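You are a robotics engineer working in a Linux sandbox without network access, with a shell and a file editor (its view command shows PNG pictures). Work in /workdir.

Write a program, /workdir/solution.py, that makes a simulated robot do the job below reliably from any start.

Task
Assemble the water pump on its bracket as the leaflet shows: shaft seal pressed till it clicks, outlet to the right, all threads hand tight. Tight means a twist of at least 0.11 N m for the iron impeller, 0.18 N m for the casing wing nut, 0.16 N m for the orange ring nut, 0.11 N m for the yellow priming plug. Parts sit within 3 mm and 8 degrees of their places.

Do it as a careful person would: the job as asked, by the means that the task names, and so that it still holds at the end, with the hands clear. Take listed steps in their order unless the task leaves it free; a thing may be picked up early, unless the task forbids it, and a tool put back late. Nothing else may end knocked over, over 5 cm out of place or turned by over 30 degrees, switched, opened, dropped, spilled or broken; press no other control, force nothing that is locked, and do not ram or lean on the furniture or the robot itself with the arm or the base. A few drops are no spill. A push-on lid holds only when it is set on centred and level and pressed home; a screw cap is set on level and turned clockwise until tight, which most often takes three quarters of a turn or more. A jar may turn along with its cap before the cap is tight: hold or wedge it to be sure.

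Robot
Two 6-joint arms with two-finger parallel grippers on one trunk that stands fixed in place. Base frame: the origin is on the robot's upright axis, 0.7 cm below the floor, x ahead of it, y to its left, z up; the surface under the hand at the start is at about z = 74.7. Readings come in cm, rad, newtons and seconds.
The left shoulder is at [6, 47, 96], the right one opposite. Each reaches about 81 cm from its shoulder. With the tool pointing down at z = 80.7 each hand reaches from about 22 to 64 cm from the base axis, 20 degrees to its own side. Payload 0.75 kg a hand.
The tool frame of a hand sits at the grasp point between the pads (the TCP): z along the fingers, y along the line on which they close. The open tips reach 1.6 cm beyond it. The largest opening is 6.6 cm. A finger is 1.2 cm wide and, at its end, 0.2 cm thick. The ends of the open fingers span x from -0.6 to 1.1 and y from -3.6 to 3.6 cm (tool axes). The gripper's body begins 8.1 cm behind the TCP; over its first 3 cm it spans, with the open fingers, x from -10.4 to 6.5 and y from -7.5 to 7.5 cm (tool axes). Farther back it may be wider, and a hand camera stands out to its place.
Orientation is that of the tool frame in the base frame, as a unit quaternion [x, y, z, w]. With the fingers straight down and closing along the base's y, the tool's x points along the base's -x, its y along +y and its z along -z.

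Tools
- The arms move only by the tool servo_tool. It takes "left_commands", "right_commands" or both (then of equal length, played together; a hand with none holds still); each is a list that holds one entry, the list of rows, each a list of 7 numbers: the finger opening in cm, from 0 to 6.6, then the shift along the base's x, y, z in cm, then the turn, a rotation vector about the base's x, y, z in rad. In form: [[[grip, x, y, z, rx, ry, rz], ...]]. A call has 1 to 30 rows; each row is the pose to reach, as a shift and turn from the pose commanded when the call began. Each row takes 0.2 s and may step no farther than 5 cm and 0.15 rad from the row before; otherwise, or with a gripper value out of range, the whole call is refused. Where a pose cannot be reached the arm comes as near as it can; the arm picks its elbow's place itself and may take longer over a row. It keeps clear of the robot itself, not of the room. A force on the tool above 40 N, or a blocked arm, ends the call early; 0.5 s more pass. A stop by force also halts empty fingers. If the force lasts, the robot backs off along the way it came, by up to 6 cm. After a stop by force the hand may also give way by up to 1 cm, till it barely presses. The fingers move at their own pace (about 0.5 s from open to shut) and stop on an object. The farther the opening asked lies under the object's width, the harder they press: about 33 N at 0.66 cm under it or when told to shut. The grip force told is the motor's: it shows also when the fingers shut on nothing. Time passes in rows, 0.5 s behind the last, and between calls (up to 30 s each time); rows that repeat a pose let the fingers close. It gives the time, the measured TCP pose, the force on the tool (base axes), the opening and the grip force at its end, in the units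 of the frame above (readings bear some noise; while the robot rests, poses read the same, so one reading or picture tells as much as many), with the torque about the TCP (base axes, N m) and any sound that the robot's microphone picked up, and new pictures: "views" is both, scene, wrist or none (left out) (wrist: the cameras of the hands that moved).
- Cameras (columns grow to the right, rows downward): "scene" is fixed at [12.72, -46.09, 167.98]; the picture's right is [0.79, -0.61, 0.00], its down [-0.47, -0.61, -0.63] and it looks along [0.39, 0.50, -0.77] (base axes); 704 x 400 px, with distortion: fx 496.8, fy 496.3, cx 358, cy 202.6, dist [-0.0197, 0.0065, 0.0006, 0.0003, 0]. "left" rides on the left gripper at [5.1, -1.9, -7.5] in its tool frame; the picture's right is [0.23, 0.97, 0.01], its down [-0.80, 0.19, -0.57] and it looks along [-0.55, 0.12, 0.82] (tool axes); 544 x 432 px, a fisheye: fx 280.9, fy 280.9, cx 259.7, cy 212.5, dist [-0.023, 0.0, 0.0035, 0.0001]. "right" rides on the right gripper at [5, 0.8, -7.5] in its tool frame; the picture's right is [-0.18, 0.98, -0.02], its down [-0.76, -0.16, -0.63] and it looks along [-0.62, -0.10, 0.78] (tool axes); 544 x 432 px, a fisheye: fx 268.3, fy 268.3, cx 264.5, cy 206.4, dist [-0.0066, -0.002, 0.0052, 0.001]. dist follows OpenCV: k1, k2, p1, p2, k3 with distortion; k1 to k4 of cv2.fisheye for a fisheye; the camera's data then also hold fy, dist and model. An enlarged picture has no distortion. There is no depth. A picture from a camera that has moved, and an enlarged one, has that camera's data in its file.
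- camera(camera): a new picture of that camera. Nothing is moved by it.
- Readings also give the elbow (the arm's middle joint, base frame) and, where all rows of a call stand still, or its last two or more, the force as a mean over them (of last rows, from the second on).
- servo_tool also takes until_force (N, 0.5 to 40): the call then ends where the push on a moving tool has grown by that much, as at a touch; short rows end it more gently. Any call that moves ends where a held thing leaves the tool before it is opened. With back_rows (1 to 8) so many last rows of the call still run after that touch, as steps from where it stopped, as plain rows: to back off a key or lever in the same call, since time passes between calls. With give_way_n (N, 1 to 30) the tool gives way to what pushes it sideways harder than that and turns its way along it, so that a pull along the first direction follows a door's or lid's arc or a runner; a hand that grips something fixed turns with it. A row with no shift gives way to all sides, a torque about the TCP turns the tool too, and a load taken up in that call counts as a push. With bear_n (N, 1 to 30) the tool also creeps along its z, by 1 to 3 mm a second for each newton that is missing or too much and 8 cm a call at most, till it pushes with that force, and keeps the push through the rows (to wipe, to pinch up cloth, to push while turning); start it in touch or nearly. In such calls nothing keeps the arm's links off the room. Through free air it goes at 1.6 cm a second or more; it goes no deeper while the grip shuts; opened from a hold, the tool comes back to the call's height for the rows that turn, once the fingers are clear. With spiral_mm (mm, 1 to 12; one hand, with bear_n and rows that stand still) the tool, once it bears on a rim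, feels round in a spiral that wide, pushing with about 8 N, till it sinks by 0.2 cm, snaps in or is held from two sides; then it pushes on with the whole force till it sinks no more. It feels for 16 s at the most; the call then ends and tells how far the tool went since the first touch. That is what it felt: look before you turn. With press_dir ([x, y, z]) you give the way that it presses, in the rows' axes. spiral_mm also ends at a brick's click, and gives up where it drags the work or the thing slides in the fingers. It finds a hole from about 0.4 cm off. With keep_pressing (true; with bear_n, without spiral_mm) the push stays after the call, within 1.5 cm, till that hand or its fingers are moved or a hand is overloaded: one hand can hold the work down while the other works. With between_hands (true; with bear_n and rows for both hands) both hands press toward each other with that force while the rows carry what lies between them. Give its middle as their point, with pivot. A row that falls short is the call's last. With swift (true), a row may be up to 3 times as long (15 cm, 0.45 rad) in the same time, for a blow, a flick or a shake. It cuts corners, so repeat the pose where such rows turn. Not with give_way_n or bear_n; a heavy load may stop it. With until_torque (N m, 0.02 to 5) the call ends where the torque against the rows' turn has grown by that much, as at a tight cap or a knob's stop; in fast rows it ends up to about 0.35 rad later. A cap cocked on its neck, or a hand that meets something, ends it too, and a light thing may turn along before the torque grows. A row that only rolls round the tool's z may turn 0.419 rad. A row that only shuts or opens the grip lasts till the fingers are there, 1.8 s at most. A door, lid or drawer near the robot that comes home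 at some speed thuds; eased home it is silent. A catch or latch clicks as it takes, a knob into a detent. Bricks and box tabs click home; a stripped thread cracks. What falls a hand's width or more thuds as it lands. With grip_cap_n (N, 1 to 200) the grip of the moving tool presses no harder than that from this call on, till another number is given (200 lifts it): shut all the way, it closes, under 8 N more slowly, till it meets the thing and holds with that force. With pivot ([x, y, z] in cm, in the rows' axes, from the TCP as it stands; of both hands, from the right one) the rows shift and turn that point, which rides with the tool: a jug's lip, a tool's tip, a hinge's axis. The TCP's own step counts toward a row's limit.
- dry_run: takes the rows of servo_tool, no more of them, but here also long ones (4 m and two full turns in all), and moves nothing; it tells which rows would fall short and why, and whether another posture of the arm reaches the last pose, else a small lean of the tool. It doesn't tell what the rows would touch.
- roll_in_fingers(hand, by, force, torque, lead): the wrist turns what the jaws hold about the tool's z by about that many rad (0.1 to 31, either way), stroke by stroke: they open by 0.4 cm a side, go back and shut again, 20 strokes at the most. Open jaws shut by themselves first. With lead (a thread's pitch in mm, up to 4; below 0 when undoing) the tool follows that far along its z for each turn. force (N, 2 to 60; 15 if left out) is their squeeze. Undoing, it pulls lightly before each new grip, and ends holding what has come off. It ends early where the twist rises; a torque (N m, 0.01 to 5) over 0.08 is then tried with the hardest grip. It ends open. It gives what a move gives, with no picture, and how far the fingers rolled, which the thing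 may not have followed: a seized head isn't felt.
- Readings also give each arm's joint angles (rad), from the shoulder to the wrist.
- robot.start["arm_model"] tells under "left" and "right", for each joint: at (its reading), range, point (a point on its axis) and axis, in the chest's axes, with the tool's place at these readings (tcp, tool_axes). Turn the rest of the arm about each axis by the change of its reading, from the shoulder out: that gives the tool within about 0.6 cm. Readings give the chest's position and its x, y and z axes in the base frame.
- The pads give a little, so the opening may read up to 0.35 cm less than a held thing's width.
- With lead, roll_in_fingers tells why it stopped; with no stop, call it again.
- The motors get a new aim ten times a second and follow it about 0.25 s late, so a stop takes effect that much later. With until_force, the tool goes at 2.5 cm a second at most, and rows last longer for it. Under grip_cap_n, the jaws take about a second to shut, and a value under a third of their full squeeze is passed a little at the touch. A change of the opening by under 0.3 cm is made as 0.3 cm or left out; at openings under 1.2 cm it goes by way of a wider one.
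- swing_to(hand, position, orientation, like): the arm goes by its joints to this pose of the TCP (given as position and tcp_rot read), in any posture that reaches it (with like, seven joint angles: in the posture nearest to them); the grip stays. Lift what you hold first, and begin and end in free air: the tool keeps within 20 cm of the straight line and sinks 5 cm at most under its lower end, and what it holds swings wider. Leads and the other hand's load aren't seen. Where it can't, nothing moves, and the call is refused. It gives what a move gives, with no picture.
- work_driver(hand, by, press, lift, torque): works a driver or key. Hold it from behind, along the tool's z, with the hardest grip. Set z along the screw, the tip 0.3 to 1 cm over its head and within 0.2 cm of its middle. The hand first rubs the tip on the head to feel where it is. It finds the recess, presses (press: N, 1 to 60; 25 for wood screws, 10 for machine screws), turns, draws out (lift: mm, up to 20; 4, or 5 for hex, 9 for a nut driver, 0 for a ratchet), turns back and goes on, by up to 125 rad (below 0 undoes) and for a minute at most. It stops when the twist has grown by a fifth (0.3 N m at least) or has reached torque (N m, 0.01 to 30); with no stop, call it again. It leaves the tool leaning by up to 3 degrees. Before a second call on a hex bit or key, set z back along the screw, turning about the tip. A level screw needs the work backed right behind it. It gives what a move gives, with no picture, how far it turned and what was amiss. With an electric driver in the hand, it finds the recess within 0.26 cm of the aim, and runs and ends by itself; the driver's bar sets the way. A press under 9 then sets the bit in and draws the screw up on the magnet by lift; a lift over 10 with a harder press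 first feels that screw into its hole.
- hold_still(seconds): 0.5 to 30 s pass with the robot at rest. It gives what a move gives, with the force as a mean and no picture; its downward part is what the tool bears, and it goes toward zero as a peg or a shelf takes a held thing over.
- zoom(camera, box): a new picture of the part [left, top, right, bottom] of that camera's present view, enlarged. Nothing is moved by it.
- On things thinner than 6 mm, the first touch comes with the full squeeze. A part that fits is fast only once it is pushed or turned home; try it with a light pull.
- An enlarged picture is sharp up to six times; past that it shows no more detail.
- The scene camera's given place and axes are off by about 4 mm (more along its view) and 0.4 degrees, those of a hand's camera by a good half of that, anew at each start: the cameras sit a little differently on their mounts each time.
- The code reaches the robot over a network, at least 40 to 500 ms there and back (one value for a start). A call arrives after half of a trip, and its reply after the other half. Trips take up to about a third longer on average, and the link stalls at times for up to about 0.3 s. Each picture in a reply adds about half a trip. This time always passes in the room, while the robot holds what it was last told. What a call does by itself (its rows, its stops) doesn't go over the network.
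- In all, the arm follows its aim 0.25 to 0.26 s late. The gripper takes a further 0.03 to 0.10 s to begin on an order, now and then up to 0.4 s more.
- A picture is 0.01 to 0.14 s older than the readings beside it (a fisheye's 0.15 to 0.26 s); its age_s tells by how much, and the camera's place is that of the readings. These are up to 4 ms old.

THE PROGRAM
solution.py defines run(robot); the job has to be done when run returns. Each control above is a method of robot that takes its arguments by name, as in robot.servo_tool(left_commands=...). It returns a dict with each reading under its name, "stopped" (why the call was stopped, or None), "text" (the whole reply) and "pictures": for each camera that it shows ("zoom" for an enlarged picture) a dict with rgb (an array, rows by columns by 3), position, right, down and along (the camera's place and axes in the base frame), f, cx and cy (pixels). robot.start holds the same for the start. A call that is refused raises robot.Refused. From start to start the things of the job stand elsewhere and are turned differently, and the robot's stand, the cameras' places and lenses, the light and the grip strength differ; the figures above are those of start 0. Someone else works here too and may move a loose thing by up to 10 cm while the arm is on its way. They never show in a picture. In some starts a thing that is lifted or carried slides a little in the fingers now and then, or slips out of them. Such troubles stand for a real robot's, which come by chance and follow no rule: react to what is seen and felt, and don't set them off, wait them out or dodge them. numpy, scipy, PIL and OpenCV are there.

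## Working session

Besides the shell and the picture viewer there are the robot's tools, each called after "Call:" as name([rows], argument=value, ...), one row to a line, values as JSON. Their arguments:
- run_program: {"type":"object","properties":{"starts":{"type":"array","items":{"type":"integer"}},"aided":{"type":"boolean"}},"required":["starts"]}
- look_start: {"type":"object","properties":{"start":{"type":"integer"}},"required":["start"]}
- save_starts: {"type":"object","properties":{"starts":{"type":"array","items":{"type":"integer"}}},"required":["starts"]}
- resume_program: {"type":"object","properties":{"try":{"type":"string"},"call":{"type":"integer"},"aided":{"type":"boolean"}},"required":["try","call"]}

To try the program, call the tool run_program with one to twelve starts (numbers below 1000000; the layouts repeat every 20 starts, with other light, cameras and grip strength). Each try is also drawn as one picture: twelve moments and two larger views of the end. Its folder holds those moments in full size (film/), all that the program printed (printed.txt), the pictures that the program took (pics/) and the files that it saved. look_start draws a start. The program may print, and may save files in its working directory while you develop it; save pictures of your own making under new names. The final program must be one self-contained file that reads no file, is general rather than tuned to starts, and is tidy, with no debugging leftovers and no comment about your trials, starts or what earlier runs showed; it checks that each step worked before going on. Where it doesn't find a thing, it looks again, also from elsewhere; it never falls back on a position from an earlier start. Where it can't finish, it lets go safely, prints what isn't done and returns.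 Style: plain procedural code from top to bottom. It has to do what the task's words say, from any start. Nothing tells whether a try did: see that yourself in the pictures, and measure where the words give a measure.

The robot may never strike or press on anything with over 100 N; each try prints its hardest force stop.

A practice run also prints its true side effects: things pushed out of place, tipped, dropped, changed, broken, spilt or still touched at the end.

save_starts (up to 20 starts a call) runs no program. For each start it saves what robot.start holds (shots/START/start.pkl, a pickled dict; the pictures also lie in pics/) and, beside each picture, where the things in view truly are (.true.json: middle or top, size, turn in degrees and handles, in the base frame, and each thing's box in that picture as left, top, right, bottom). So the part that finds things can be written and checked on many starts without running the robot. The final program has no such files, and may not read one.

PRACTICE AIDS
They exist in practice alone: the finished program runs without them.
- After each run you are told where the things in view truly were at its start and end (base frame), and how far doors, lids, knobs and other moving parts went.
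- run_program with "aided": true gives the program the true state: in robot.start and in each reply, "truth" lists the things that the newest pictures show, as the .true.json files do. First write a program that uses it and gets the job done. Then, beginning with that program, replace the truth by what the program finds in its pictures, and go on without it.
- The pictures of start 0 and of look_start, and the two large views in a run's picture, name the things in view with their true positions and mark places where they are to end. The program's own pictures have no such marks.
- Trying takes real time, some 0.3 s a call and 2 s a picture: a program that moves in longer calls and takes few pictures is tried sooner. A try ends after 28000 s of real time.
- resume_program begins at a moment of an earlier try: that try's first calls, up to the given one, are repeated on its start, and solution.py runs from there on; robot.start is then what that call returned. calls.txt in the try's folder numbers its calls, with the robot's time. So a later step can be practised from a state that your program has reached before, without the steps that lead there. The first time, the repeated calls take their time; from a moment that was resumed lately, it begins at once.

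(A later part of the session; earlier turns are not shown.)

Call:
run_program(starts=[0,1,2,4,5,7], aided=true)

```text
start 0: the program ran to its end; ended at 2779 s after 1767 calls; force stops 0; side effects: wp neck ring was dropped, not set down; picture: runs/020_start0/film.png
truly, at the start (base frame, cm): brass shim middle [49.9, -13.3, 76.5], turned -85.0 degrees; cream diffuser middle [32.5, 10.5, 77.1], turned -14.0 degrees; red neck ring middle [24.3, 22.1, 75.0]; large casing gasket middle [59.7, -16.6, 76.6], turned -84.0 degrees; blue pump casing middle [57.8, 22.4, 78.0], turned -81.0 degrees; check valve middle [66.8, -36.0, 75.8], turned 68.0 degrees; grey hose tail middle [55.2, 40.3, 76.9], turned -66.0 degrees; green plug washer middle [46.4, -20.4, 75.8], turned -61.0 degrees; shaft seal middle [61.8, -25.5, 76.2], turned 6.0 degrees; iron impeller middle [42.5, 22.3, 76.0], turned -14.0 degrees; casing wing nut middle [36.0, -6.1, 75.4], turned 39.0 degrees; casing wing nut middle [38.0, -1.1, 75.4], turned 82.0 degrees; casing wing nut middle [37.4, -15.2, 75.4], turned 139.0 degrees; orange ring nut middle [39.5, 36.5, 75.7], turned 112.0 degrees; yellow priming plug middle [73.9, -21.5, 75.8], turned -130.0 degrees; yellow tee spanner middle [54.2, -37.1, 79.9], turned 8.0 degrees
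truly, at the end (base frame, cm): cream diffuser middle [48.6, 1.9, 80.4], turned 39.0 degrees; red neck ring middle [35.0, 8.8, 76.7]; large casing gasket middle [48.6, 2.0, 78.0], turned -75.0 degrees; blue pump casing middle [57.8, 22.4, 78.0], turned -81.0 degrees; check valve middle [66.8, -36.0, 75.8], turned 68.0 degrees; grey hose tail middle [55.2, 40.3, 76.9], turned -66.0 degrees; green plug washer middle [46.4, -20.4, 75.8], turned -61.0 degrees; iron impeller middle [48.5, 2.0, 80.5], turned -152.0 degrees; casing wing nut middle [36.0, -6.1, 75.4], turned 39.0 degrees; casing wing nut middle [38.0, -1.1, 75.4], turned 82.0 degrees; casing wing nut middle [37.4, -15.2, 75.4], turned 139.0 degrees; orange ring nut middle [39.5, 36.5, 75.7], turned 112.0 degrees; yellow priming plug middle [73.9, -21.5, 75.8], turned -130.0 degrees; rubber grommet middle [39.0, 59.5, 76.5], turned -108.0 degrees; rubber grommet middle [29.1, 63.6, 76.5], turned -96.0 degrees; dowel sleeve middle [41.2, -54.9, 75.5], turned -58.0 degrees
Not mounted: neck ring, casing, wing nut 1, wing nut 2, wing nut 3, washer, plug, valve, hose tail, ring nut
real 3569 cpu 191 pics 454 mem 398

start 1: the program ran to its end; ended at 3795 s after 2577 calls; force stops 0; side effects: none; picture: runs/020_start1/film.png
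truly, at the start (base frame, cm): brass shim middle [49.8, -7.7, 74.9], turned -104.0 degrees; cream diffuser middle [63.1, 4.4, 76.3], turned 68.0 degrees; red neck ring middle [37.4, 43.7, 74.1]; large casing gasket middle [57.9, -12.2, 75.7], turned -92.0 degrees; blue pump casing middle [40.5, 30.1, 77.2], turned -32.0 degrees; check valve middle [70.8, -23.0, 74.9], turned 115.0 degrees; grey hose tail middle [61.9, 46.5, 76.0], turned -78.0 degrees; green plug washer middle [44.4, -13.3, 74.9], turned -91.0 degrees; shaft seal middle [37.4, -25.0, 74.4], turned 33.0 degrees; iron impeller middle [33.3, 15.9, 75.1], turned 90.0 degrees; casing wing nut middle [31.6, 3.4, 74.6], turned -93.0 degrees; casing wing nut middle [53.9, 1.0, 75.1], turned -48.0 degrees; casing wing nut middle [54.4, -27.1, 74.6], turned -163.0 degrees; orange ring nut middle [64.9, 27.5, 74.9], turned 127.0 degrees; yellow priming plug middle [34.4, -17.1, 74.9], turned -62.0 degrees; yellow tee spanner middle [46.2, -31.1, 79.2], turned -6.0 degrees
truly, at the end (base frame, cm): large casing gasket middle [50.4, 8.2, 77.2], turned -31.0 degrees; blue pump casing middle [50.2, 6.9, 80.7], turned -96.0 degrees; grey hose tail middle [50.3, 8.1, 86.6], turned -113.0 degrees; green plug washer middle [49.7, 1.8, 81.8], turned 115.0 degrees; casing wing nut middle [55.0, 4.8, 82.6], turned 77.0 degrees; casing wing nut middle [51.0, 13.9, 82.4], turned 30.0 degrees; casing wing nut middle [45.1, 5.8, 82.4], turned 95.0 degrees; orange ring nut middle [50.3, 8.1, 84.1], turned -67.0 degrees; yellow priming plug middle [49.7, 1.8, 82.3], turned 56.0 degrees; dowel sleeve middle [32.0, -44.5, 74.6], turned -64.0 degrees; dowel sleeve middle [38.4, -51.5, 74.6], turned -81.0 degrees; yellow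 tee spanner middle [46.2, -31.1, 79.2], turned -6.0 degrees; rubber intake sleeve middle [36.3, -32.3, 75.0], turned -66.0 degrees; finned cylinder head middle [46.0, -43.5, 75.0], turned -135.0 degrees; black cylinder barrel middle [55.1, -35.7, 77.1], turned -76.0 degrees; rubber grommet middle [47.3, 68.1, 75.6], turned -57.0 degrees
The pump is assembled.
real 7160 cpu 212 pics 450 mem 809

start 2: the program ran to its end; ended at 2495 s after 1652 calls; force stops 2, the hardest at 43 N; side effects: none; picture: runs/020_start2/film.png
truly, at the start (base frame, cm): brass shim middle [49.1, -24.9, 75.4], turned -90.0 degrees; cream diffuser middle [37.1, -5.7, 76.0], turned -147.0 degrees; red neck ring middle [45.8, 14.6, 73.8]; large casing gasket middle [58.7, -28.6, 75.5], turned -96.0 degrees; blue pump casing middle [62.1, 6.1, 76.9], turned -91.0 degrees; check valve middle [34.2, -24.5, 74.6], turned 8.0 degrees; grey hose tail middle [50.2, 4.7, 75.7], turned 58.0 degrees; green plug washer middle [43.5, -27.5, 74.6], turned -59.0 degrees; shaft seal middle [72.3, -39.0, 74.1], turned 171.0 degrees; iron impeller middle [67.4, 19.2, 74.8], turned -81.0 degrees; casing wing nut middle [37.1, 5.8, 74.3], turned -21.0 degrees; casing wing nut middle [29.5, -40.9, 74.3], turned -7.0 degrees; casing wing nut middle [43.7, -15.8, 74.4], turned 75.0 degrees; orange ring nut middle [45.6, 36.9, 74.6], turned 33.0 degrees; yellow priming plug middle [63.8, -18.3, 74.6], turned 150.0 degrees; yellow tee spanner middle [47.4, -47.7, 78.7], turned -6.0 degrees
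truly, at the end (base frame, cm): cream diffuser middle [51.3, -8.4, 79.3], turned 176.0 degrees; red neck ring middle [48.3, 13.8, 73.8]; large casing gasket middle [51.2, -8.4, 76.9], turned -133.0 degrees; blue pump casing middle [62.1, 6.1, 76.9], turned -91.0 degrees; check valve middle [34.2, -24.5, 74.6], turned 8.0 degrees; grey hose tail middle [50.2, 4.7, 75.7], turned 58.0 degrees; green plug washer middle [43.5, -27.5, 74.6], turned -59.0 degrees; iron impeller middle [51.2, -8.4, 79.5], turned -167.0 degrees; casing wing nut middle [37.1, 5.8, 74.3], turned -21.0 degrees; casing wing nut middle [29.5, -40.9, 74.3], turned -7.0 degrees; casing wing nut middle [43.7, -15.8, 74.4], turned 75.0 degrees; orange ring nut middle [45.6, 36.9, 74.6], turned 33.0 degrees; yellow priming plug middle [63.8, -18.3, 74.6], turned 150.0 degrees; yellow tee spanner middle [47.4, -47.7, 78.7], turned -6.0 degrees; rubber intake sleeve middle [39.8, -47.3, 74.9], turned -66.0 degrees; dowel sleeve middle [37.5, -62.9, 74.3], turned -87.0 degrees
Not mounted: neck ring, casing, wing nut 1, wing nut 2, wing nut 3, washer, plug, valve, hose tail, ring nut
real 3085 cpu 156 pics 394 mem 402

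start 4: the program ran to its end; ended at 2874 s after 1719 calls; force stops 2, the hardest at 40 N; side effects: none; picture: runs/020_start4/film.png
truly, at the start (base frame, cm): brass shim middle [45.4, -22.2, 74.6], turned -91.0 degrees; cream diffuser middle [38.5, 9.4, 76.1], turned 92.0 degrees; red neck ring middle [29.5, 33.2, 73.8]; large casing gasket middle [59.0, -24.9, 75.5], turned -88.0 degrees; blue pump casing middle [60.7, 12.1, 77.0], turned -91.0 degrees; check valve middle [64.0, -12.0, 74.6], turned 92.0 degrees; grey hose tail middle [29.8, 15.8, 75.8], turned -16.0 degrees; green plug washer middle [44.7, -29.7, 74.6], turned -103.0 degrees; shaft seal middle [62.6, -41.1, 74.1], turned -105.0 degrees; iron impeller middle [70.9, 34.8, 74.8], turned 4.0 degrees; casing wing nut middle [38.9, -5.3, 74.3], turned -138.0 degrees; casing wing nut middle [29.1, -39.2, 74.3], turned -23.0 degrees; orange ring nut middle [46.2, 28.6, 74.6], turned 178.0 degrees; yellow priming plug middle [43.9, -9.0, 75.2], turned -19.0 degrees; yellow tee spanner middle [50.8, -44.7, 79.0], turned 0.0 degrees
truly, at the end (base frame, cm): cream diffuser middle [51.0, -5.3, 79.4], turned 61.0 degrees; red neck ring middle [30.8, 35.1, 73.8]; large casing gasket middle [50.9, -5.2, 77.0], turned -16.0 degrees; blue pump casing middle [60.7, 12.1, 77.0], turned -91.0 degrees; check valve middle [64.0, -12.0, 74.6], turned 92.0 degrees; grey hose tail middle [29.8, 15.8, 75.8], turned -16.0 degrees; green plug washer middle [44.7, -29.7, 74.6], turned -103.0 degrees; iron impeller middle [51.0, -5.2, 79.6], turned 8.0 degrees; casing wing nut middle [56.6, -37.0, 74.3], turned 128.0 degrees; casing wing nut middle [38.9, -5.3, 74.3], turned -138.0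 degrees; casing wing nut middle [29.1, -39.2, 74.3], turned -23.0 degrees; orange ring nut middle [46.2, 28.6, 74.6], turned 178.0 degrees; yellow priming plug middle [43.9, -9.0, 75.2], turned -19.0 degrees; rubber intake sleeve middle [37.1, -55.7, 74.8], turned -112.0 degrees; yellow tee spanner middle [50.8, -44.7, 79.0], turned 0.0 degrees; rubber grommet middle [42.0, 52.3, 75.3], turned -74.0 degrees
Not mounted: neck ring, casing, wing nut 1, wing nut 2, wing nut 3, washer, plug, valve, hose tail, ring nut
real 3531 cpu 184 pics 425 mem 398

start 5: the program ran to its end; ended at 3424 s after 2137 calls; force stops 1, the hardest at 40 N; side effects: none; picture: runs/020_start5/film.png
truly, at the start (base frame, cm): brass shim middle [51.7, -24.3, 74.2], turned -88.0 degrees; cream diffuser middle [33.6, 28.3, 75.6], turned 178.0 degrees; red neck ring middle [63.8, -12.7, 73.5]; large casing gasket middle [60.0, -26.7, 75.1], turned -84.0 degrees; blue pump casing middle [45.9, 5.1, 76.5], turned -42.0 degrees; check valve middle [37.2, -11.4, 74.3], turned -145.0 degrees; grey hose tail middle [43.9, 20.4, 75.3], turned 86.0 degrees; green plug washer middle [48.5, -33.9, 74.2], turned -98.0 degrees; shaft seal middle [68.7, -41.8, 73.8], turned -81.0 degrees; iron impeller middle [60.8, 27.9, 74.5], turned -176.0 degrees; casing wing nut middle [29.8, -13.1, 73.9], turned -50.0 degrees; casing wing nut middle [68.9, -29.7, 73.9], turned 66.0 degrees; casing wing nut middle [46.2, -26.0, 74.9], turned 15.0 degrees; orange ring nut middle [36.9, -3.5, 74.2], turned 85.0 degrees; yellow priming plug middle [58.8, -17.0, 74.3], turned 77.0 degrees; dowel sleeve middle [43.6, -68.3, 74.0], turned -60.0 degrees
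truly, at the end (base frame, cm): large casing gasket middle [48.8, -8.3, 76.5], turned -64.0 degrees; blue pump casing middle [48.9, -9.5, 79.9], turned -85.0 degrees; check valve middle [48.8, -8.3, 83.6], turned -125.0 degrees; grey hose tail middle [48.8, -8.3, 85.6], turned 2.0 degrees; green plug washer middle [49.3, -14.4, 80.9], turned -61.0 degrees; casing wing nut middle [48.2, -2.7, 81.6], turned -144.0 degrees; casing wing nut middle [53.9, -10.5, 81.6], turned 24.0 degrees; casing wing nut middle [44.3, -11.6, 81.6], turned -10.0 degrees; orange ring nut middle [48.8, -8.3, 83.2], turned -85.0 degrees; yellow priming plug middle [49.4, -14.4, 81.4], turned -79.0 degrees; rubber grommet middle [34.8, 49.3, 74.9], turned -115.0 degrees; rubber grommet middle [37.7, 52.3, 75.0], turned -82.0 degrees; rubber grommet middle [33.9, 57.2, 74.9], turned -97.0 degrees; rubber intake sleeve middle [40.8, -52.3, 74.5], turned -116.0 degrees; friction spring middle [42.2, 51.7, 74.5], turned -105.0 degrees; yellow tee spanner middle [52.9, -47.6, 78.4], turned 6.0 degrees
The pump is assembled.
real 6347 cpu 188 pics 405 mem 954

start 7: the program ran to its end; ended at 2745 s after 1737 calls; force stops 0; side effects: none; picture: runs/020_start7/film.png
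truly, at the start (base frame, cm): brass shim middle [41.5, -14.4, 74.4], turned -95.0 degrees; cream diffuser middle [43.5, 19.5, 75.7], turned 90.0 degrees; red neck ring middle [52.0, 33.5, 73.6]; large casing gasket middle [54.4, -21.2, 75.2], turned -99.0 degrees; blue pump casing middle [57.0, 14.5, 76.6], turned -87.0 degrees; check valve middle [26.0, -9.0, 74.4], turned -6.0 degrees; grey hose tail middle [36.5, 33.0, 75.5], turned -32.0 degrees; green plug washer middle [44.4, -25.8, 74.4], turned -90.0 degrees; shaft seal middle [55.6, -36.9, 73.9], turned 159.0 degrees; iron impeller middle [59.8, 27.4, 74.6], turned -135.0 degrees; casing wing nut middle [36.4, -7.3, 74.1], turned -103.0 degrees; casing wing nut middle [31.0, -27.2, 74.1], turned 109.0 degrees; casing wing nut middle [31.8, 0.2, 74.1], turned 139.0 degrees; orange ring nut middle [27.7, 8.1, 74.4], turned -166.0 degrees; yellow priming plug middle [42.2, -4.6, 75.0], turned -175.0 degrees; yellow tee spanner middle [42.3, -39.6, 78.5], turned -9.0 degrees
truly, at the end (base frame, cm): brass shim middle [41.5, -14.4, 74.4], turned -95.0 degrees; cream diffuser middle [43.5, 19.5, 75.7], turned 90.0 degrees; red neck ring middle [52.0, 33.5, 73.6]; large casing gasket middle [54.4, -21.2, 75.2], turned -99.0 degrees; blue pump casing middle [57.0, 14.5, 76.6], turned -87.0 degrees; check valve middle [26.0, -9.0, 74.4], turned -6.0 degrees; grey hose tail middle [36.5, 33.0, 75.5], turned -32.0 degrees; green plug washer middle [44.4, -25.8, 74.4], turned -90.0 degrees; shaft seal middle [57.0, -43.1, 73.9], turned 159.0 degrees; iron impeller middle [59.8, 27.4, 74.6], turned -135.0 degrees; casing wing nut middle [36.4, -7.3, 74.1], turned -103.0 degrees; casing wing nut middle [31.0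, -27.2, 74.1], turned 109.0 degrees; casing wing nut middle [31.8, 0.2, 74.1], turned 139.0 degrees; orange ring nut middle [27.7, 8.1, 74.4], turned -166.0 degrees; yellow priming plug middle [42.2, -4.6, 75.0], turned -175.0 degrees; yellow tee spanner middle [42.3, -39.6, 78.5], turned -9.0 degrees
Not mounted: seal, shim, impeller, gasket, diffuser, neck ring, casing, wing nut 1, wing nut 2, wing nut 3, washer, plug, valve, hose tail, ring nut
real 3295 cpu 239 pics 552 mem 387
```

```bash
cd /workdir/dev; ./lg '020:7' '.' 0-9999 170 | awk 'NR>15' | head -90
```

```text
187 inspect wing nut 1 [31.46 .09 .15] tilt .73 .20
190 inspect wing nut 2 [36.17 -7.31 .09] tilt .77 .20
193 inspect wing nut 3 [30.8 -27.33 .11] tilt .89 .20
193 STATE seal mount
193 plan seal .00 ('right', True, ([22., 23.]), (2.3)) .59 
195 sight seal [.41 -.32 -.01 1.08 -3.91 -3.77] .06
200 sight seal [2.75 -2.45 -.04 -1.8 -2.02 .66] -.59
200 SETBACK the seal is not where it was
205 inspect seal [55.77 -36.65 -.53] tilt 20.46 -.56
205 STATE seal find_again
327 inspect seal [56.94 -42.98 -.03] tilt 1.07 -.41
330 inspect seal [26.94 -39.85 1.44] tilt 3.70 -.32
333 inspect seal [57.02 -42.99 -.1 ] tilt 1.20 -.41
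336 inspect seal [57.02 -43.01 -.1 ] tilt 1.30 -.38
339 inspect seal [26.95 -39.92 1.18] tilt .25 -.30
342 inspect seal [26.87 -39.65 1.35] tilt 12.61 -.36
342 SETBACK the seal is not to be seen
344 STATE seal find_again
466 inspect seal [57.06 -42.98 -.16] tilt 1.47 -.42
469 inspect seal [27.06 -39.82 1.46] tilt 3.97 -.31
472 inspect seal [56.99 -42.98 -.07] tilt 1.13 -.37
475 inspect seal [57. -42.98 -.05] tilt 1.02 -.38
478 inspect seal [26.91 -39.8 1.39] tilt 4.29 -.32
481 inspect seal [26.94 -39.82 1.44] tilt 3.43 -.34
481 SETBACK the seal is not to be seen
483 STATE seal find_again
605 inspect seal [57.05 -43. -.15] tilt 1.81 -.43
608 inspect seal [26.93 -39.87 1.48] tilt 4.07 -.31
611 inspect seal [57.02 -42.99 -.11] tilt 1.21 -.40
614 inspect seal [56.92 -43.02 .04] tilt 1.05 -.40
617 inspect seal [26.9 -39.81 1.41] tilt 3.83 -.33
620 inspect seal [26.8 -39.41 1.06] tilt 15.06 -.35
620 SETBACK the seal is not to be seen
622 STATE seal find_again
744 inspect seal [57.03 -42.94 -.15] tilt 1.47 -.36
747 inspect seal [27.02 -39.82 1.51] tilt 3.61 -.32
750 inspect seal [57.05 -42.96 -.13] tilt 1.07 -.41
753 inspect seal [56.97 -43.01 -.08] tilt 1.26 -.40
756 inspect seal [27.04 -39.92 1.17] tilt 7.29 -.31
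759 inspect seal [26.95 -39.6 1.28] tilt 12.62 -.36
759 SETBACK the seal is not to be seen
761 STATE seal find_again
883 inspect seal [57.05 -42.96 -.16] tilt 1.45 -.38
886 inspect seal [27.04 -39.8 1.44] tilt 4.23 -.33
889 inspect seal [57.24 -42.88 -.38] tilt 1.16 -.44
892 inspect seal [57.02 -42.99 -.08] tilt 1.20 -.38
895 inspect seal [26.94 -39.86 1.49] tilt 3.65 -.33
898 inspect seal [26.9 -39.62 1.33] tilt 12.70 -.35
898 SETBACK the seal is not to be seen
900 STATE seal find_again
1022 inspect seal [57.18 -42.94 -.3 ] tilt 1.54 -.47
1025 inspect seal [27.04 -39.75 1.46] tilt 4.19 -.32
1028 inspect seal [57.06 -42.96 -.13] tilt 1.24 -.39
1031 inspect seal [56.98 -43. -.04] tilt 1.16 -.40
1034 inspect seal [26.91 -39.86 1.44] tilt 3.70 -.32
1037 inspect seal [26.9 -39.61 1.29] tilt 13.32 -.34
1037 SETBACK the seal is not to be seen
1039 STATE seal find_again
1161 inspect seal [56.98 -43. -.05] tilt 1.15 -.37
1164 inspect seal [27.04 -39.83 1.1 ] tilt .44 -.30
1167 inspect seal [57.16 -42.97 .71] tilt 174.11 -.44
1170 inspect seal [56.89 -43.02 .04] tilt 1.16 -.40
1173 inspect seal [26.96 -39.96 1.13] tilt 7.23 -.30
1176 inspect seal [26.96 -39.91 1.15] tilt .15 -.31
1176 SETBACK the seal is not to be seen
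1178 STATE seal find_again
1300 inspect seal [57.01 -42.98 -.09] tilt 1.09 -.38
1303 inspect seal [27.03 -39.83 1.5 ] tilt 3.43 -.33
1306 inspect seal [57.01 -42.99 -.07] tilt 1.17 -.41
1309 inspect seal [56.99 -42.98 -.06] tilt 1.19 -.38
1312 inspect seal [26.94 -39.83 1.47] tilt 3.89 -.32
1315 inspect seal [27.04 -39.51 1.22] tilt 13.16 -.36
1315 SETBACK the seal is not to be seen
1317 STATE seal find_again
1439 inspect seal [57.14 -42.93 -.26] tilt 1.42 -.44
1442 inspect seal [27.05 -39.8 1.46] tilt 3.67 -.33
1445 inspect seal [56.92 -43.03 .02] tilt .89 -.39
1448 inspect seal [56.93 -42.99 .01] tilt 1.10 -.36
1451 inspect seal [26.95 -39.86 1.47] tilt 3.76 -.34
1454 inspect seal [27.04 -39.82 1.49] tilt 3.69 -.34
1454 SETBACK the seal is not to be seen
1456 STATE seal find_again
1578 inspect seal [56.98 -43.02 -.03] tilt 1.43 -.38
1581 inspect seal [26.89 -39.7 1.36] tilt 12.04 -.35
1584 inspect seal [57.04 -42.99 -.12] tilt 1.85 -.42
1587 inspect seal [57.14 -42.94 -.25] tilt 2.17 -.41
1590 inspect seal [26.94 -39.83 1.47] tilt 3.65 -.32
1593 inspect seal [26.95 -39.88 1.12] tilt 6.88 -.31
1593 SETBACK the seal is not to be seen
1595 STATE seal find_again
```

```bash
cd /workdir/dev && for s in 0 1 2 4 5; do echo == $s; ./lg "020:$s" 'STATE|SETBACK|!!|SEATED' 0-9999 150; done
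```

```text
== 0
== 020_start0
193 STATE seal mount
245 !! heard: snap
249 SEATED seal [-.5 1. 0 .3 .4 -.7] ([48.5, 2.0, 78.5], 60.0, 0)
249 STATE shim mount
304 SEATED shim [-.3 .1 0 0 .3 0 ] ([48.6, 2.0, 79.1], -109.0, 0)
304 STATE impeller mount
524 !! (left hand): the torque grew by the amount asked
528 SEATED impeller [.5 0 0 -.4 -.2 .5] ([48.5, 2.0, 80.5], -152.0, 0)
528 STATE gasket mount
596 SEATED gasket [-9.6 1.2 0 1. 0 7.8] ([48.6, 2.0, 78.0], -76.0, 0)
612 SEATED gasket [-4.9 6.3 0 -.7 .3 4.1] ([48.5, 2.0, 78.0], -76.0, 0)
628 SEATED gasket [-.1 -.2 0 .3 .1 -.2] ([48.6, 2.0, 78.0], -75.0, 0)
628 STATE diffuser mount
676 SEATED diffuser [-.5 -.3 0 .2 -.6 1.2] ([48.6, 1.9, 80.4], 39.0, 0)
676 STATE neck ring mount
696 SETBACK the neck ring is not seen in the fingers
711 STATE neck ring find_again
833 STATE neck ring mount
851 SETBACK the neck ring is not seen in the fingers
866 STATE neck ring find_again
988 STATE neck ring mount
1006 SETBACK the neck ring is not seen in the fingers
1023 STATE neck ring find_again
1145 STATE neck ring mount
1161 SETBACK the neck ring is not seen in the fingers
1176 STATE neck ring find_again
1295 SETBACK the neck ring is not to be seen
1295 STATE neck ring find_again
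1413 SETBACK the neck ring is not to be seen
1413 STATE neck ring find_again
1531 SETBACK the neck ring is not to be seen
1531 STATE neck ring find_again
1649 SETBACK the neck ring is not to be seen
1649 STATE neck ring find_again
1767 SETBACK the neck ring is not to be seen
== 1
== 020_start1
193 STATE seal mount
227 STATE seal mount
291 !! heard: snap
295 SEATED seal [-2.8 -5.2 0 .5 -.2 -.4] ([50.4, 8.1, 77.7], 103.0, 0)
295 STATE shim mount
329 STATE shim mount
372 SEATED shim [-.5 -.2 0 .5 -.4 0 ] ([50.4, 8.1, 78.3], 21.0, 0)
372 STATE impeller mount
489 !! (left hand): the torque grew by the amount asked
493 SEATED impeller [1.3 -.3 0 -.2 -.3 1.7] ([50.4, 8.1, 79.7], -164.0, 0)
493 STATE gasket mount
590 SEATED gasket [-.2 2.1 0 .3 -.4 1.4] ([50.4, 8.1, 77.2], -32.0, 0)
604 SEATED gasket [.1 .2 0 -.1 .4 .2] ([50.3, 8.2, 77.2], -32.0, 0)
604 STATE diffuser mount
655 SEATED diffuser [-.2 -.2 0 .4 -.2 1.6] ([50.4, 8.1, 79.6], 151.0, 0)
655 STATE neck ring mount
677 !! heard: thud
679 SETBACK the neck ring is not seen in the fingers
694 STATE neck ring find_again
816 STATE neck ring mount
835 SETBACK the neck ring is not seen in the fingers
850 STATE neck ring find_again
972 STATE neck ring mount
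1021 SEATED neck ring [.1 -1. 0 -.2 -.8 -.5] ([50.3, 8.1, 80.6], None, None)
1021 STATE wing nut 1 carry
1057 STATE casing mount
1122 SEATED casing [.1 0 0 -.4 -.8 .9] ([50.2, 6.8, 80.7], -96.0, 0)
1122 STATE wing nut 1 mount
1346 !! (left hand): the torque grew by the amount asked
1350 SEATED wing nut 1 [-.3 .3 0 -.4 -.3 1.7] ([51.0, 13.9, 82.4], 30.0, 0)
1350 STATE wing nut 2 mount
1566 SEATED wing nut 2 [4.2 -1.3 0 0 .9 2.2] ([55.0, 4.8, 82.6], 77.0, 0)
1566 STATE wing nut 3 mount
1763 SEATED wing nut 3 [1.8 1.8 0 .6 .8 .7] ([45.1, 5.8, 82.4], 94.0, 0)
1763 STATE washer mount
1777 SETBACK the fingers have missed the washer
1782 STATE washer mount
1804 SETBACK the fingers have missed the washer
1809 STATE washer mount
1944 SEATED washer [-.2 0 0 -.3 -.1 2.2] ([49.8, 2.0, 81.8], -151.0, 0)
1944 STATE plug mount
1976 SETBACK the washer has shifted
1994 STATE washer mount
2006 !! (left hand): the held thing left the tool
2007 SETBACK the washer is not seen in the fingers
2012 STATE washer find_again
2134 STATE washer mount
2206 SEATED washer [-.2 0 0 1. .7 2. ] ([49.9, 2.0, 81.8], 125.0, 0)
2206 STATE plug mount
2355 !! (right hand): the torque grew by the amount asked
2359 SEATED plug [.5 .1 0 .7 .4 -.5] ([49.7, 1.8, 82.3], 56.0, 0)
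2359 STATE valve mount
2405 SEATED valve [0 -.2 0 1.1 .1 -.2] ([50.4, 8.1, 84.5], 155.0, 0)
2405 STATE hose tail mount
2471 SEATED hose tail [.1 -.1 0 .8 -.4 1.3] ([50.5, 8.0, 86.6], -113.0, 0)
2471 STATE ring nut mount
2570 !! (left hand): the torque grew by the amount asked
2574 SEATED ring nut [-.7 .4 0 -.5 -.2 1.5] ([50.3, 8.1, 84.1], -67.0, 0)
== 2
== 020_start2
198 STATE seal mount
272 !! (right hand): F 40 N 
273 SETBACK the seal has not clicked
289 STATE seal mount
332 !! (right hand): F 43 N 
333 SETBACK the seal has not clicked
349 STATE seal mount
400 !! heard: snap
404 SEATED seal [-.2 1.2 0 -.5 -.4 .1] ([51.2, -8.4, 77.4], -154.0, 0)
404 STATE shim mount
448 SEATED shim [.2 -.9 0 .5 .4 -.2] ([51.3, -8.4, 78.0], -81.0, 0)
448 STATE impeller mount
492 STATE impeller mount
642 SEATED impeller [.5 0 0 -.3 -.1 .6] ([51.2, -8.4, 79.5], -167.0, 0)
642 STATE gasket mount
683 SEATED gasket [-.4 .3 0 -.2 -.4 .4] ([51.2, -8.4, 76.9], -133.0, 0)
683 STATE diffuser mount
735 SEATED diffuser [.4 -.3 0 .6 .5 .9] ([51.3, -8.4, 79.3], 176.0, 0)
735 STATE neck ring mount
753 SETBACK the neck ring is not seen in the fingers
767 STATE neck ring find_again
889 STATE neck ring mount
906 SETBACK the neck ring is not seen in the fingers
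920 STATE neck ring find_again
1042 STATE neck ring mount
1058 SETBACK the neck ring is not seen in the fingers
1071 STATE neck ring find_again
1193 STATE neck ring mount
1212 SETBACK the neck ring is not seen in the fingers
1226 STATE neck ring find_again
1348 STATE neck ring mount
1363 SETBACK the neck ring is not seen in the fingers
1376 STATE neck ring find_again
1498 STATE neck ring mount
1513 SETBACK the neck ring is not seen in the fingers
1527 STATE neck ring find_again
== 4
== 020_start4
193 STATE seal mount
195 SETBACK the seal is not where it was
200 STATE seal find_again
322 STATE seal mount
375 !! (right hand): F 40 N 
376 !! heard: pop
376 SETBACK the seal has not clicked
393 STATE seal mount
440 !! heard: snap
444 SEATED seal [-1.1 .5 0 0 0 -.6] ([51.0, -5.2, 77.5], -44.0, 0)
444 STATE shim mount
482 SEATED shim [-.3 -.5 0 .4 .6 -.1] ([51.0, -5.1, 78.2], -27.0, 0)
482 STATE impeller mount
632 SEATED impeller [.5 -.1 0 -.4 0 .5] ([51.0, -5.2, 79.6], 7.0, 0)
632 STATE gasket mount
698 SEATED gasket [2.2 -6.9 0 -.5 .2 3.7] ([51.0, -5.2, 77.0], -13.0, 0)
709 SEATED gasket [.5 -3.1 0 .9 -.1 1.1] ([51.0, -5.2, 77.0], -14.0, 0)
719 !! (right hand): F 40 N 
729 SEATED gasket [-.8 1.6 0 -.8 .4 .5] ([50.9, -5.2, 77.0], -16.0, 0)
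742 SEATED gasket [0 -.2 0 -.7 .3 .2] ([50.9, -5.2, 77.0], -16.0, 0)
742 STATE diffuser mount
793 SEATED diffuser [.2 -.4 0 .4 -.8 .6] ([51.0, -5.3, 79.4], 61.0, 0)
793 STATE neck ring mount
808 SETBACK the neck ring is not seen in the fingers
822 STATE neck ring find_again
944 STATE neck ring mount
959 SETBACK the neck ring is not seen in the fingers
974 STATE neck ring find_again
1096 STATE neck ring mount
1113 SETBACK the neck ring is not seen in the fingers
1129 STATE neck ring find_again
1251 STATE neck ring mount
1265 SETBACK the neck ring is not seen in the fingers
1280 STATE neck ring find_again
1402 STATE neck ring mount
1423 SETBACK the neck ring is not seen in the fingers
1438 STATE neck ring find_again
1560 STATE neck ring mount
1579 SETBACK the neck ring is not seen in the fingers
1594 STATE neck ring find_again
== 5
== 020_start5
210 STATE seal mount
276 !! heard: snap
280 SEATED seal [-.2 .9 0 -.3 0 -.1] ([48.8, -8.3, 76.9], -76.0, 0)
280 STATE shim mount
324 SEATED shim [.2 -.9 0 .5 .2 -.1] ([48.8, -8.3, 77.6], -68.0, 0)
324 STATE impeller mount
355 STATE impeller mount
474 !! (right hand): the torque grew by the amount asked
478 SEATED impeller [.7 .3 0 -.4 -.1 1.2] ([48.8, -8.3, 78.9], 12.0, 0)
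478 STATE gasket mount
524 !! (right hand): F 40 N 
526 SEATED gasket [0 .3 0 0 -.3 -.3] ([48.8, -8.3, 76.5], -63.0, 0)
526 STATE diffuser mount
578 SEATED diffuser [-.5 .1 0 .2 -.6 1.6] ([48.8, -8.4, 78.8], -24.0, 0)
578 STATE neck ring mount
607 SETBACK the neck ring is not seen in the fingers
621 STATE neck ring find_again
743 STATE neck ring mount
772 SETBACK the neck ring is not seen in the fingers
785 STATE neck ring find_again
907 STATE neck ring mount
957 SEATED neck ring [-.1 -.1 0 .1 .3 -.3] ([48.8, -8.3, 79.8], None, None)
957 STATE casing mount
1027 SEATED casing [-.2 .1 0 0 .2 -.1] ([48.9, -9.4, 79.9], -84.0, 0)
1027 STATE wing nut 1 mount
1205 SEATED wing nut 1 [-.7 .3 0 -.2 -.5 .4] ([48.2, -2.7, 81.6], -154.0, 0)
1205 STATE wing nut 2 mount
1207 SETBACK the wing nut 2 is not where it was
1212 STATE wing nut 2 find_again
1334 STATE wing nut 2 mount
1545 !! right hand (row 1: the arm is stretched; short by .0 cm and .052 rad)
1557 SEATED wing nut 2 [-2.7 -11.3 0 -.6 -.8 1.2] ([53.9, -10.5, 81.6], 24.0, 0)
1557 STATE wing nut 3 mount
1732 SEATED wing nut 3 [.1 0 0 -.1 .6 1.6] ([44.3, -11.6, 81.6], -10.0, 0)
1732 STATE washer mount
1761 SEATED washer [.1 -.1 0 .4 .2 2. ] ([49.5, -14.3, 80.9], -61.0, 0)
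1761 STATE plug mount
1786 SETBACK the washer has shifted
1805 STATE plug mount
1933 !! (right hand): the torque grew by the amount asked
1937 SEATED plug [-.5 -.6 0 -.2 .3 -1.2] ([49.4, -14.4, 81.4], -79.0, 0)
1937 STATE valve mount
1983 SEATED valve [-.1 .1 0 -.2 .8 -.3] ([48.8, -8.2, 83.6], -125.0, 0)
1983 STATE hose tail mount
2040 SEATED hose tail [0 -.1 0 .8 .8 1.4] ([48.9, -8.3, 85.6], 2.0, 0)
2040 STATE ring nut mount
2130 !! (right hand): the torque grew by the amount asked
2134 SEATED ring nut [.7 .3 0 -.4 .1 1.2] ([48.8, -8.3, 83.2], -85.0, 0)
```

```bash
cd /workdir/dev && ./lg '020:0' '.' 676-712 170; ./lg '020:0' '.' 833-866 170;  ./lg '020:2' '.' 735-767 170; ./lg '020:1' '.' 655-694 170;  ./lg '020:1' '.' 972-1021 170; ./lg '020:5' '.' 578-621 170; ./lg '020:5' '.' 907-957 170; cat sh.py | head -40
```

```text
== 020_start0
676 SEATED diffuser [-.5 -.3 0 .2 -.6 1.2] ([48.6, 1.9, 80.4], 39.0, 0)
676 STATE neck ring mount
676 plan neck ring .00 ('left', True, ([23., 23.]), (4.4)) 1.24 
678 sight neck ring [-.22 -1.17 0 .12 -.46 -1.37] .00
688 sight neck ring [-.05 1. 0 -.17 0 1.09] -.02
693 at grip .31 [-.08 -.86 -1.07] 14.80
694 gap 4.20 4.38 2.80
696 watch [-.9 -29.3 -.3 -3.6 -1.7 8.2] -.32 .32
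696 SETBACK the neck ring is not seen in the fingers
711 inspect neck ring [28.97 -1.94 -.07] tilt 2.86 -.68
711 STATE neck ring find_again
== 020_start0
833 inspect neck ring [25.24 22.52 .11] tilt .35 .08
833 STATE neck ring mount
833 plan neck ring .00 ('left', True, ([23., 23.]), (4.4)) 1.20 
835 sight neck ring [-.68 .41 0 -1.62 .6 -1.11] .06
841 sight neck ring [-.39 .03 0 .6 -.07 .74] .02
848 at grip .29 [-1.21 -.48 -.9 ] 12.80
849 gap 4.26 4.38 4.50
851 watch [-5.9 19.5 -2.5 -2.9 2. 11.1] -.35 .68
851 SETBACK the neck ring is not seen in the fingers
866 inspect neck ring [29.5 2.89 .25] tilt 11.06 -.67
866 STATE neck ring find_again
== 020_start2
735 SEATED diffuser [.4 -.3 0 .6 .5 .9] ([51.3, -8.4, 79.3], 176.0, 0)
735 STATE neck ring mount
735 plan neck ring .00 ('left', True, ([40., 40]), (4.4)) 3.99 
738 sight neck ring [-.09 -.08 0 .42 -.13 -1.12] .03
742 sight neck ring [-.03 .06 0 -.04 .49 1.04] -.03
750 at grip .27 [-.27 -.29 -.68] 9.20
751 gap 4.19 4.43 1.70
753 watch [-7.6 30.3 6.5 8.5 -.4 -.1] -.53 .42
753 SETBACK the neck ring is not seen in the fingers
767 inspect neck ring [28.38 -12.51 -.4 ] tilt 3.24 -.63
767 STATE neck ring find_again
== 020_start1
655 SEATED diffuser [-.2 -.2 0 .4 -.2 1.6] ([50.4, 8.1, 79.6], 151.0, 0)
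655 STATE neck ring mount
655 plan neck ring .00 ('left', True, ([11., 11.]), (4.4)) .88 
657 sight neck ring [.84 -.8 0 -.27 .18 -1.44] -.05
663 sight neck ring [-.25 .3 0 -.12 .3 .55] -.07
673 at grip .27 [-.32 -.33 -.66] 10.70
674 gap 4.44 4.45 5.10
676 watch [-2.5 9.1 -.5 -.4 1.1 3.2] -.05 -.01
677 !! heard: thud
679 watch [.7 -33.7 1.6 -.7 8.3 3.1] -.64 .48
679 SETBACK the neck ring is not seen in the fingers
694 inspect neck ring [29.41 -7.55 -.49] tilt 6.88 -.64
694 STATE neck ring find_again
== 020_start1
972 inspect neck ring [50.81 24.02 .1 ] tilt .39 .00
972 STATE neck ring mount
972 plan neck ring .00 ('left', True, ([11., 11.]), (4.4)) .73 
974 sight neck ring [-.04 .24 0 -.03 -.18 -.78] -.00
979 sight neck ring [-.3 -.15 0 -.16 -.01 .42] -.04
988 at grip .19 [-1.36 -.38 .05] 11.20
989 gap 4.25 4.45 .60
991 watch [-2.4 -7.1 .5 0 4.4 3.9] -.05 -.03
993 watch [.2 -1.1 0 .2 .3 2.1] -.06 sway [.4 .6 .2] off [-.5 -.4 .1 .8 1.2 29.6]
996 watch [-.1 .1 0 -.4 -.2 -1.8] -.05 sway [.5 .4 1.1] off [-.1 -.1 0 .1 -.8 22.3]
1004 aligned [-.4 .7 -2.8]
1017 down [-.3 .4 1.7] [-8.2, 6.4, 3.0]
1018 watch [-2.8 -2.4 .3 -.5 .1 -.9] -.18 sway [.3 .5 1.1] off [1.1 -3.5 -.1 1. -.5 -.8]
1021 SEATED neck ring [.1 -1. 0 -.2 -.8 -.5] ([50.3, 8.1, 80.6], None, None)
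1021 STATE wing nut 1 carry
== 020_start5
578 SEATED diffuser [-.5 .1 0 .2 -.6 1.6] ([48.8, -8.4, 78.8], -24.0, 0)
578 STATE neck ring mount
578 plan neck ring .00 ('right', True, ([34., 34.]), (4.3)) 2.99 
582 sight neck ring [.17 .08 0 -.18 .01 -.02] .01
590 sight neck ring [-.14 -.22 0 .18 -.6 .45] -.02
602 at grip .25 [.01 .05 -.45] 8.40
603 gap 4.10 4.31 1.10
605 watch [-3.5 23.7 2.4 -.7 .2 .3] -.12 -.01
607 watch [-.3 3.1 .1 2.4 .4 7.5] -.32 .09
607 SETBACK the neck ring is not seen in the fingers
621 inspect neck ring [28.74 12.64 .06] tilt 2.78 -.62
621 STATE neck ring find_again
== 020_start5
907 inspect neck ring [63.71 -11.61 -.01] tilt .08 .00
907 STATE neck ring mount
907 plan neck ring .00 ('right', True, ([34., 34.]), (4.3)) 3.66 
909 sight neck ring [.24 -.09 0 .38 -.04 -1.08] .00
918 sight neck ring [-.08 .22 0 -.92 -.24 .62] -.05
924 at grip .29 [-1.17 -.69 -.95] 7.80
925 gap 4.06 4.31 .10
927 watch [.2 -1.6 -.2 2.1 2.4 2.1] -.06 -.06
929 watch [-.1 -2.1 0 -.3 -.1 1.2] -.04 sway [.4 -.2 .5] off [.3 -1.9 -.4 -.2 -1.1 29.4]
932 watch [.1 -1.1 -.1 -.3 0 -.3] -.04 sway [.1 -.3 .6] off [-.3 -1.1 0 .9 -.1 20.5]
940 aligned [1.5 -.1 -1. ]
953 down [.1 -.3 1.7] [-6.4, -7.5, 6.6]
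954 watch [0 1.2 0 -.4 .2 -1.8] -.20 sway [.6 -.3 .1] off [0 1.1 .1 -1.1 .4 .7]
957 SEATED neck ring [-.1 -.1 0 .1 .3 -.3] ([48.8, -8.3, 79.8], None, None)
957 STATE casing mount
957 plan casing .00 ('right', True, ([29., 29.]), (3.8)) 1.46 
"""sh.py size cols RUN:START=filter ...: overlays. filter: tag substrings, a-b call range, or n,n,n"""
from lib import *
ims=[]; size=int(sys.argv[1])
for arg in sys.argv[3:]:
  runs,f=arg.split('=')
  for run in sorted(glob.glob('/workdir/runs/'+runs.replace(':','_start'))):
    last=None
    for tag,v,solids,screens,ROOM['size'] in shows(run):
        n=v['n']; label=f"{run.split('start')[-1]} {n} {tag} {solids[0][0] if solids else ''}"
        if any((int(x.split('-')[0])<=n<=int(x.split('-')[-1])) if x[0].isdigit() else x in label for x in f.split(',')):
            v=with_rgb(run,v); k=size/v['rgb'].shape[1]
            im=ims.pop() if last==n else cv2.resize(v['rgb'],None,fx=k,fy=k,interpolation=cv2.INTER_AREA)
            if solids and not os.environ.get('RAW'):
                for p in visible_edges(solids,v,screens,int(size*.7))[1]: cv2.circle(im,tuple((((p+.5)*k-.5)*16).round().astype(int)),6,(0,255,255) if last==n else (255,0,255),-1,cv2.LINE_AA,4)
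            if last!=n: cv2.putText(im,label,(2,11),0,.4,(0,0,0),3); cv2.putText(im,label,(2,11),0,.4,(255,255,0),1)
            ims.append(im); last=n
print(len(ims)); mont(ims[:48],'m.png',min(len(ims),int(sys.argv[2])))
```

```bash
cd /workdir/dev && python3 sh.py 300 5 020:0=688,696,851,1006,1161 020:2=742,753,906,1058 020:1=676,679,991,1018 020:5=605,607,927,954 020:4=808,959,1113
```

```text
20
```

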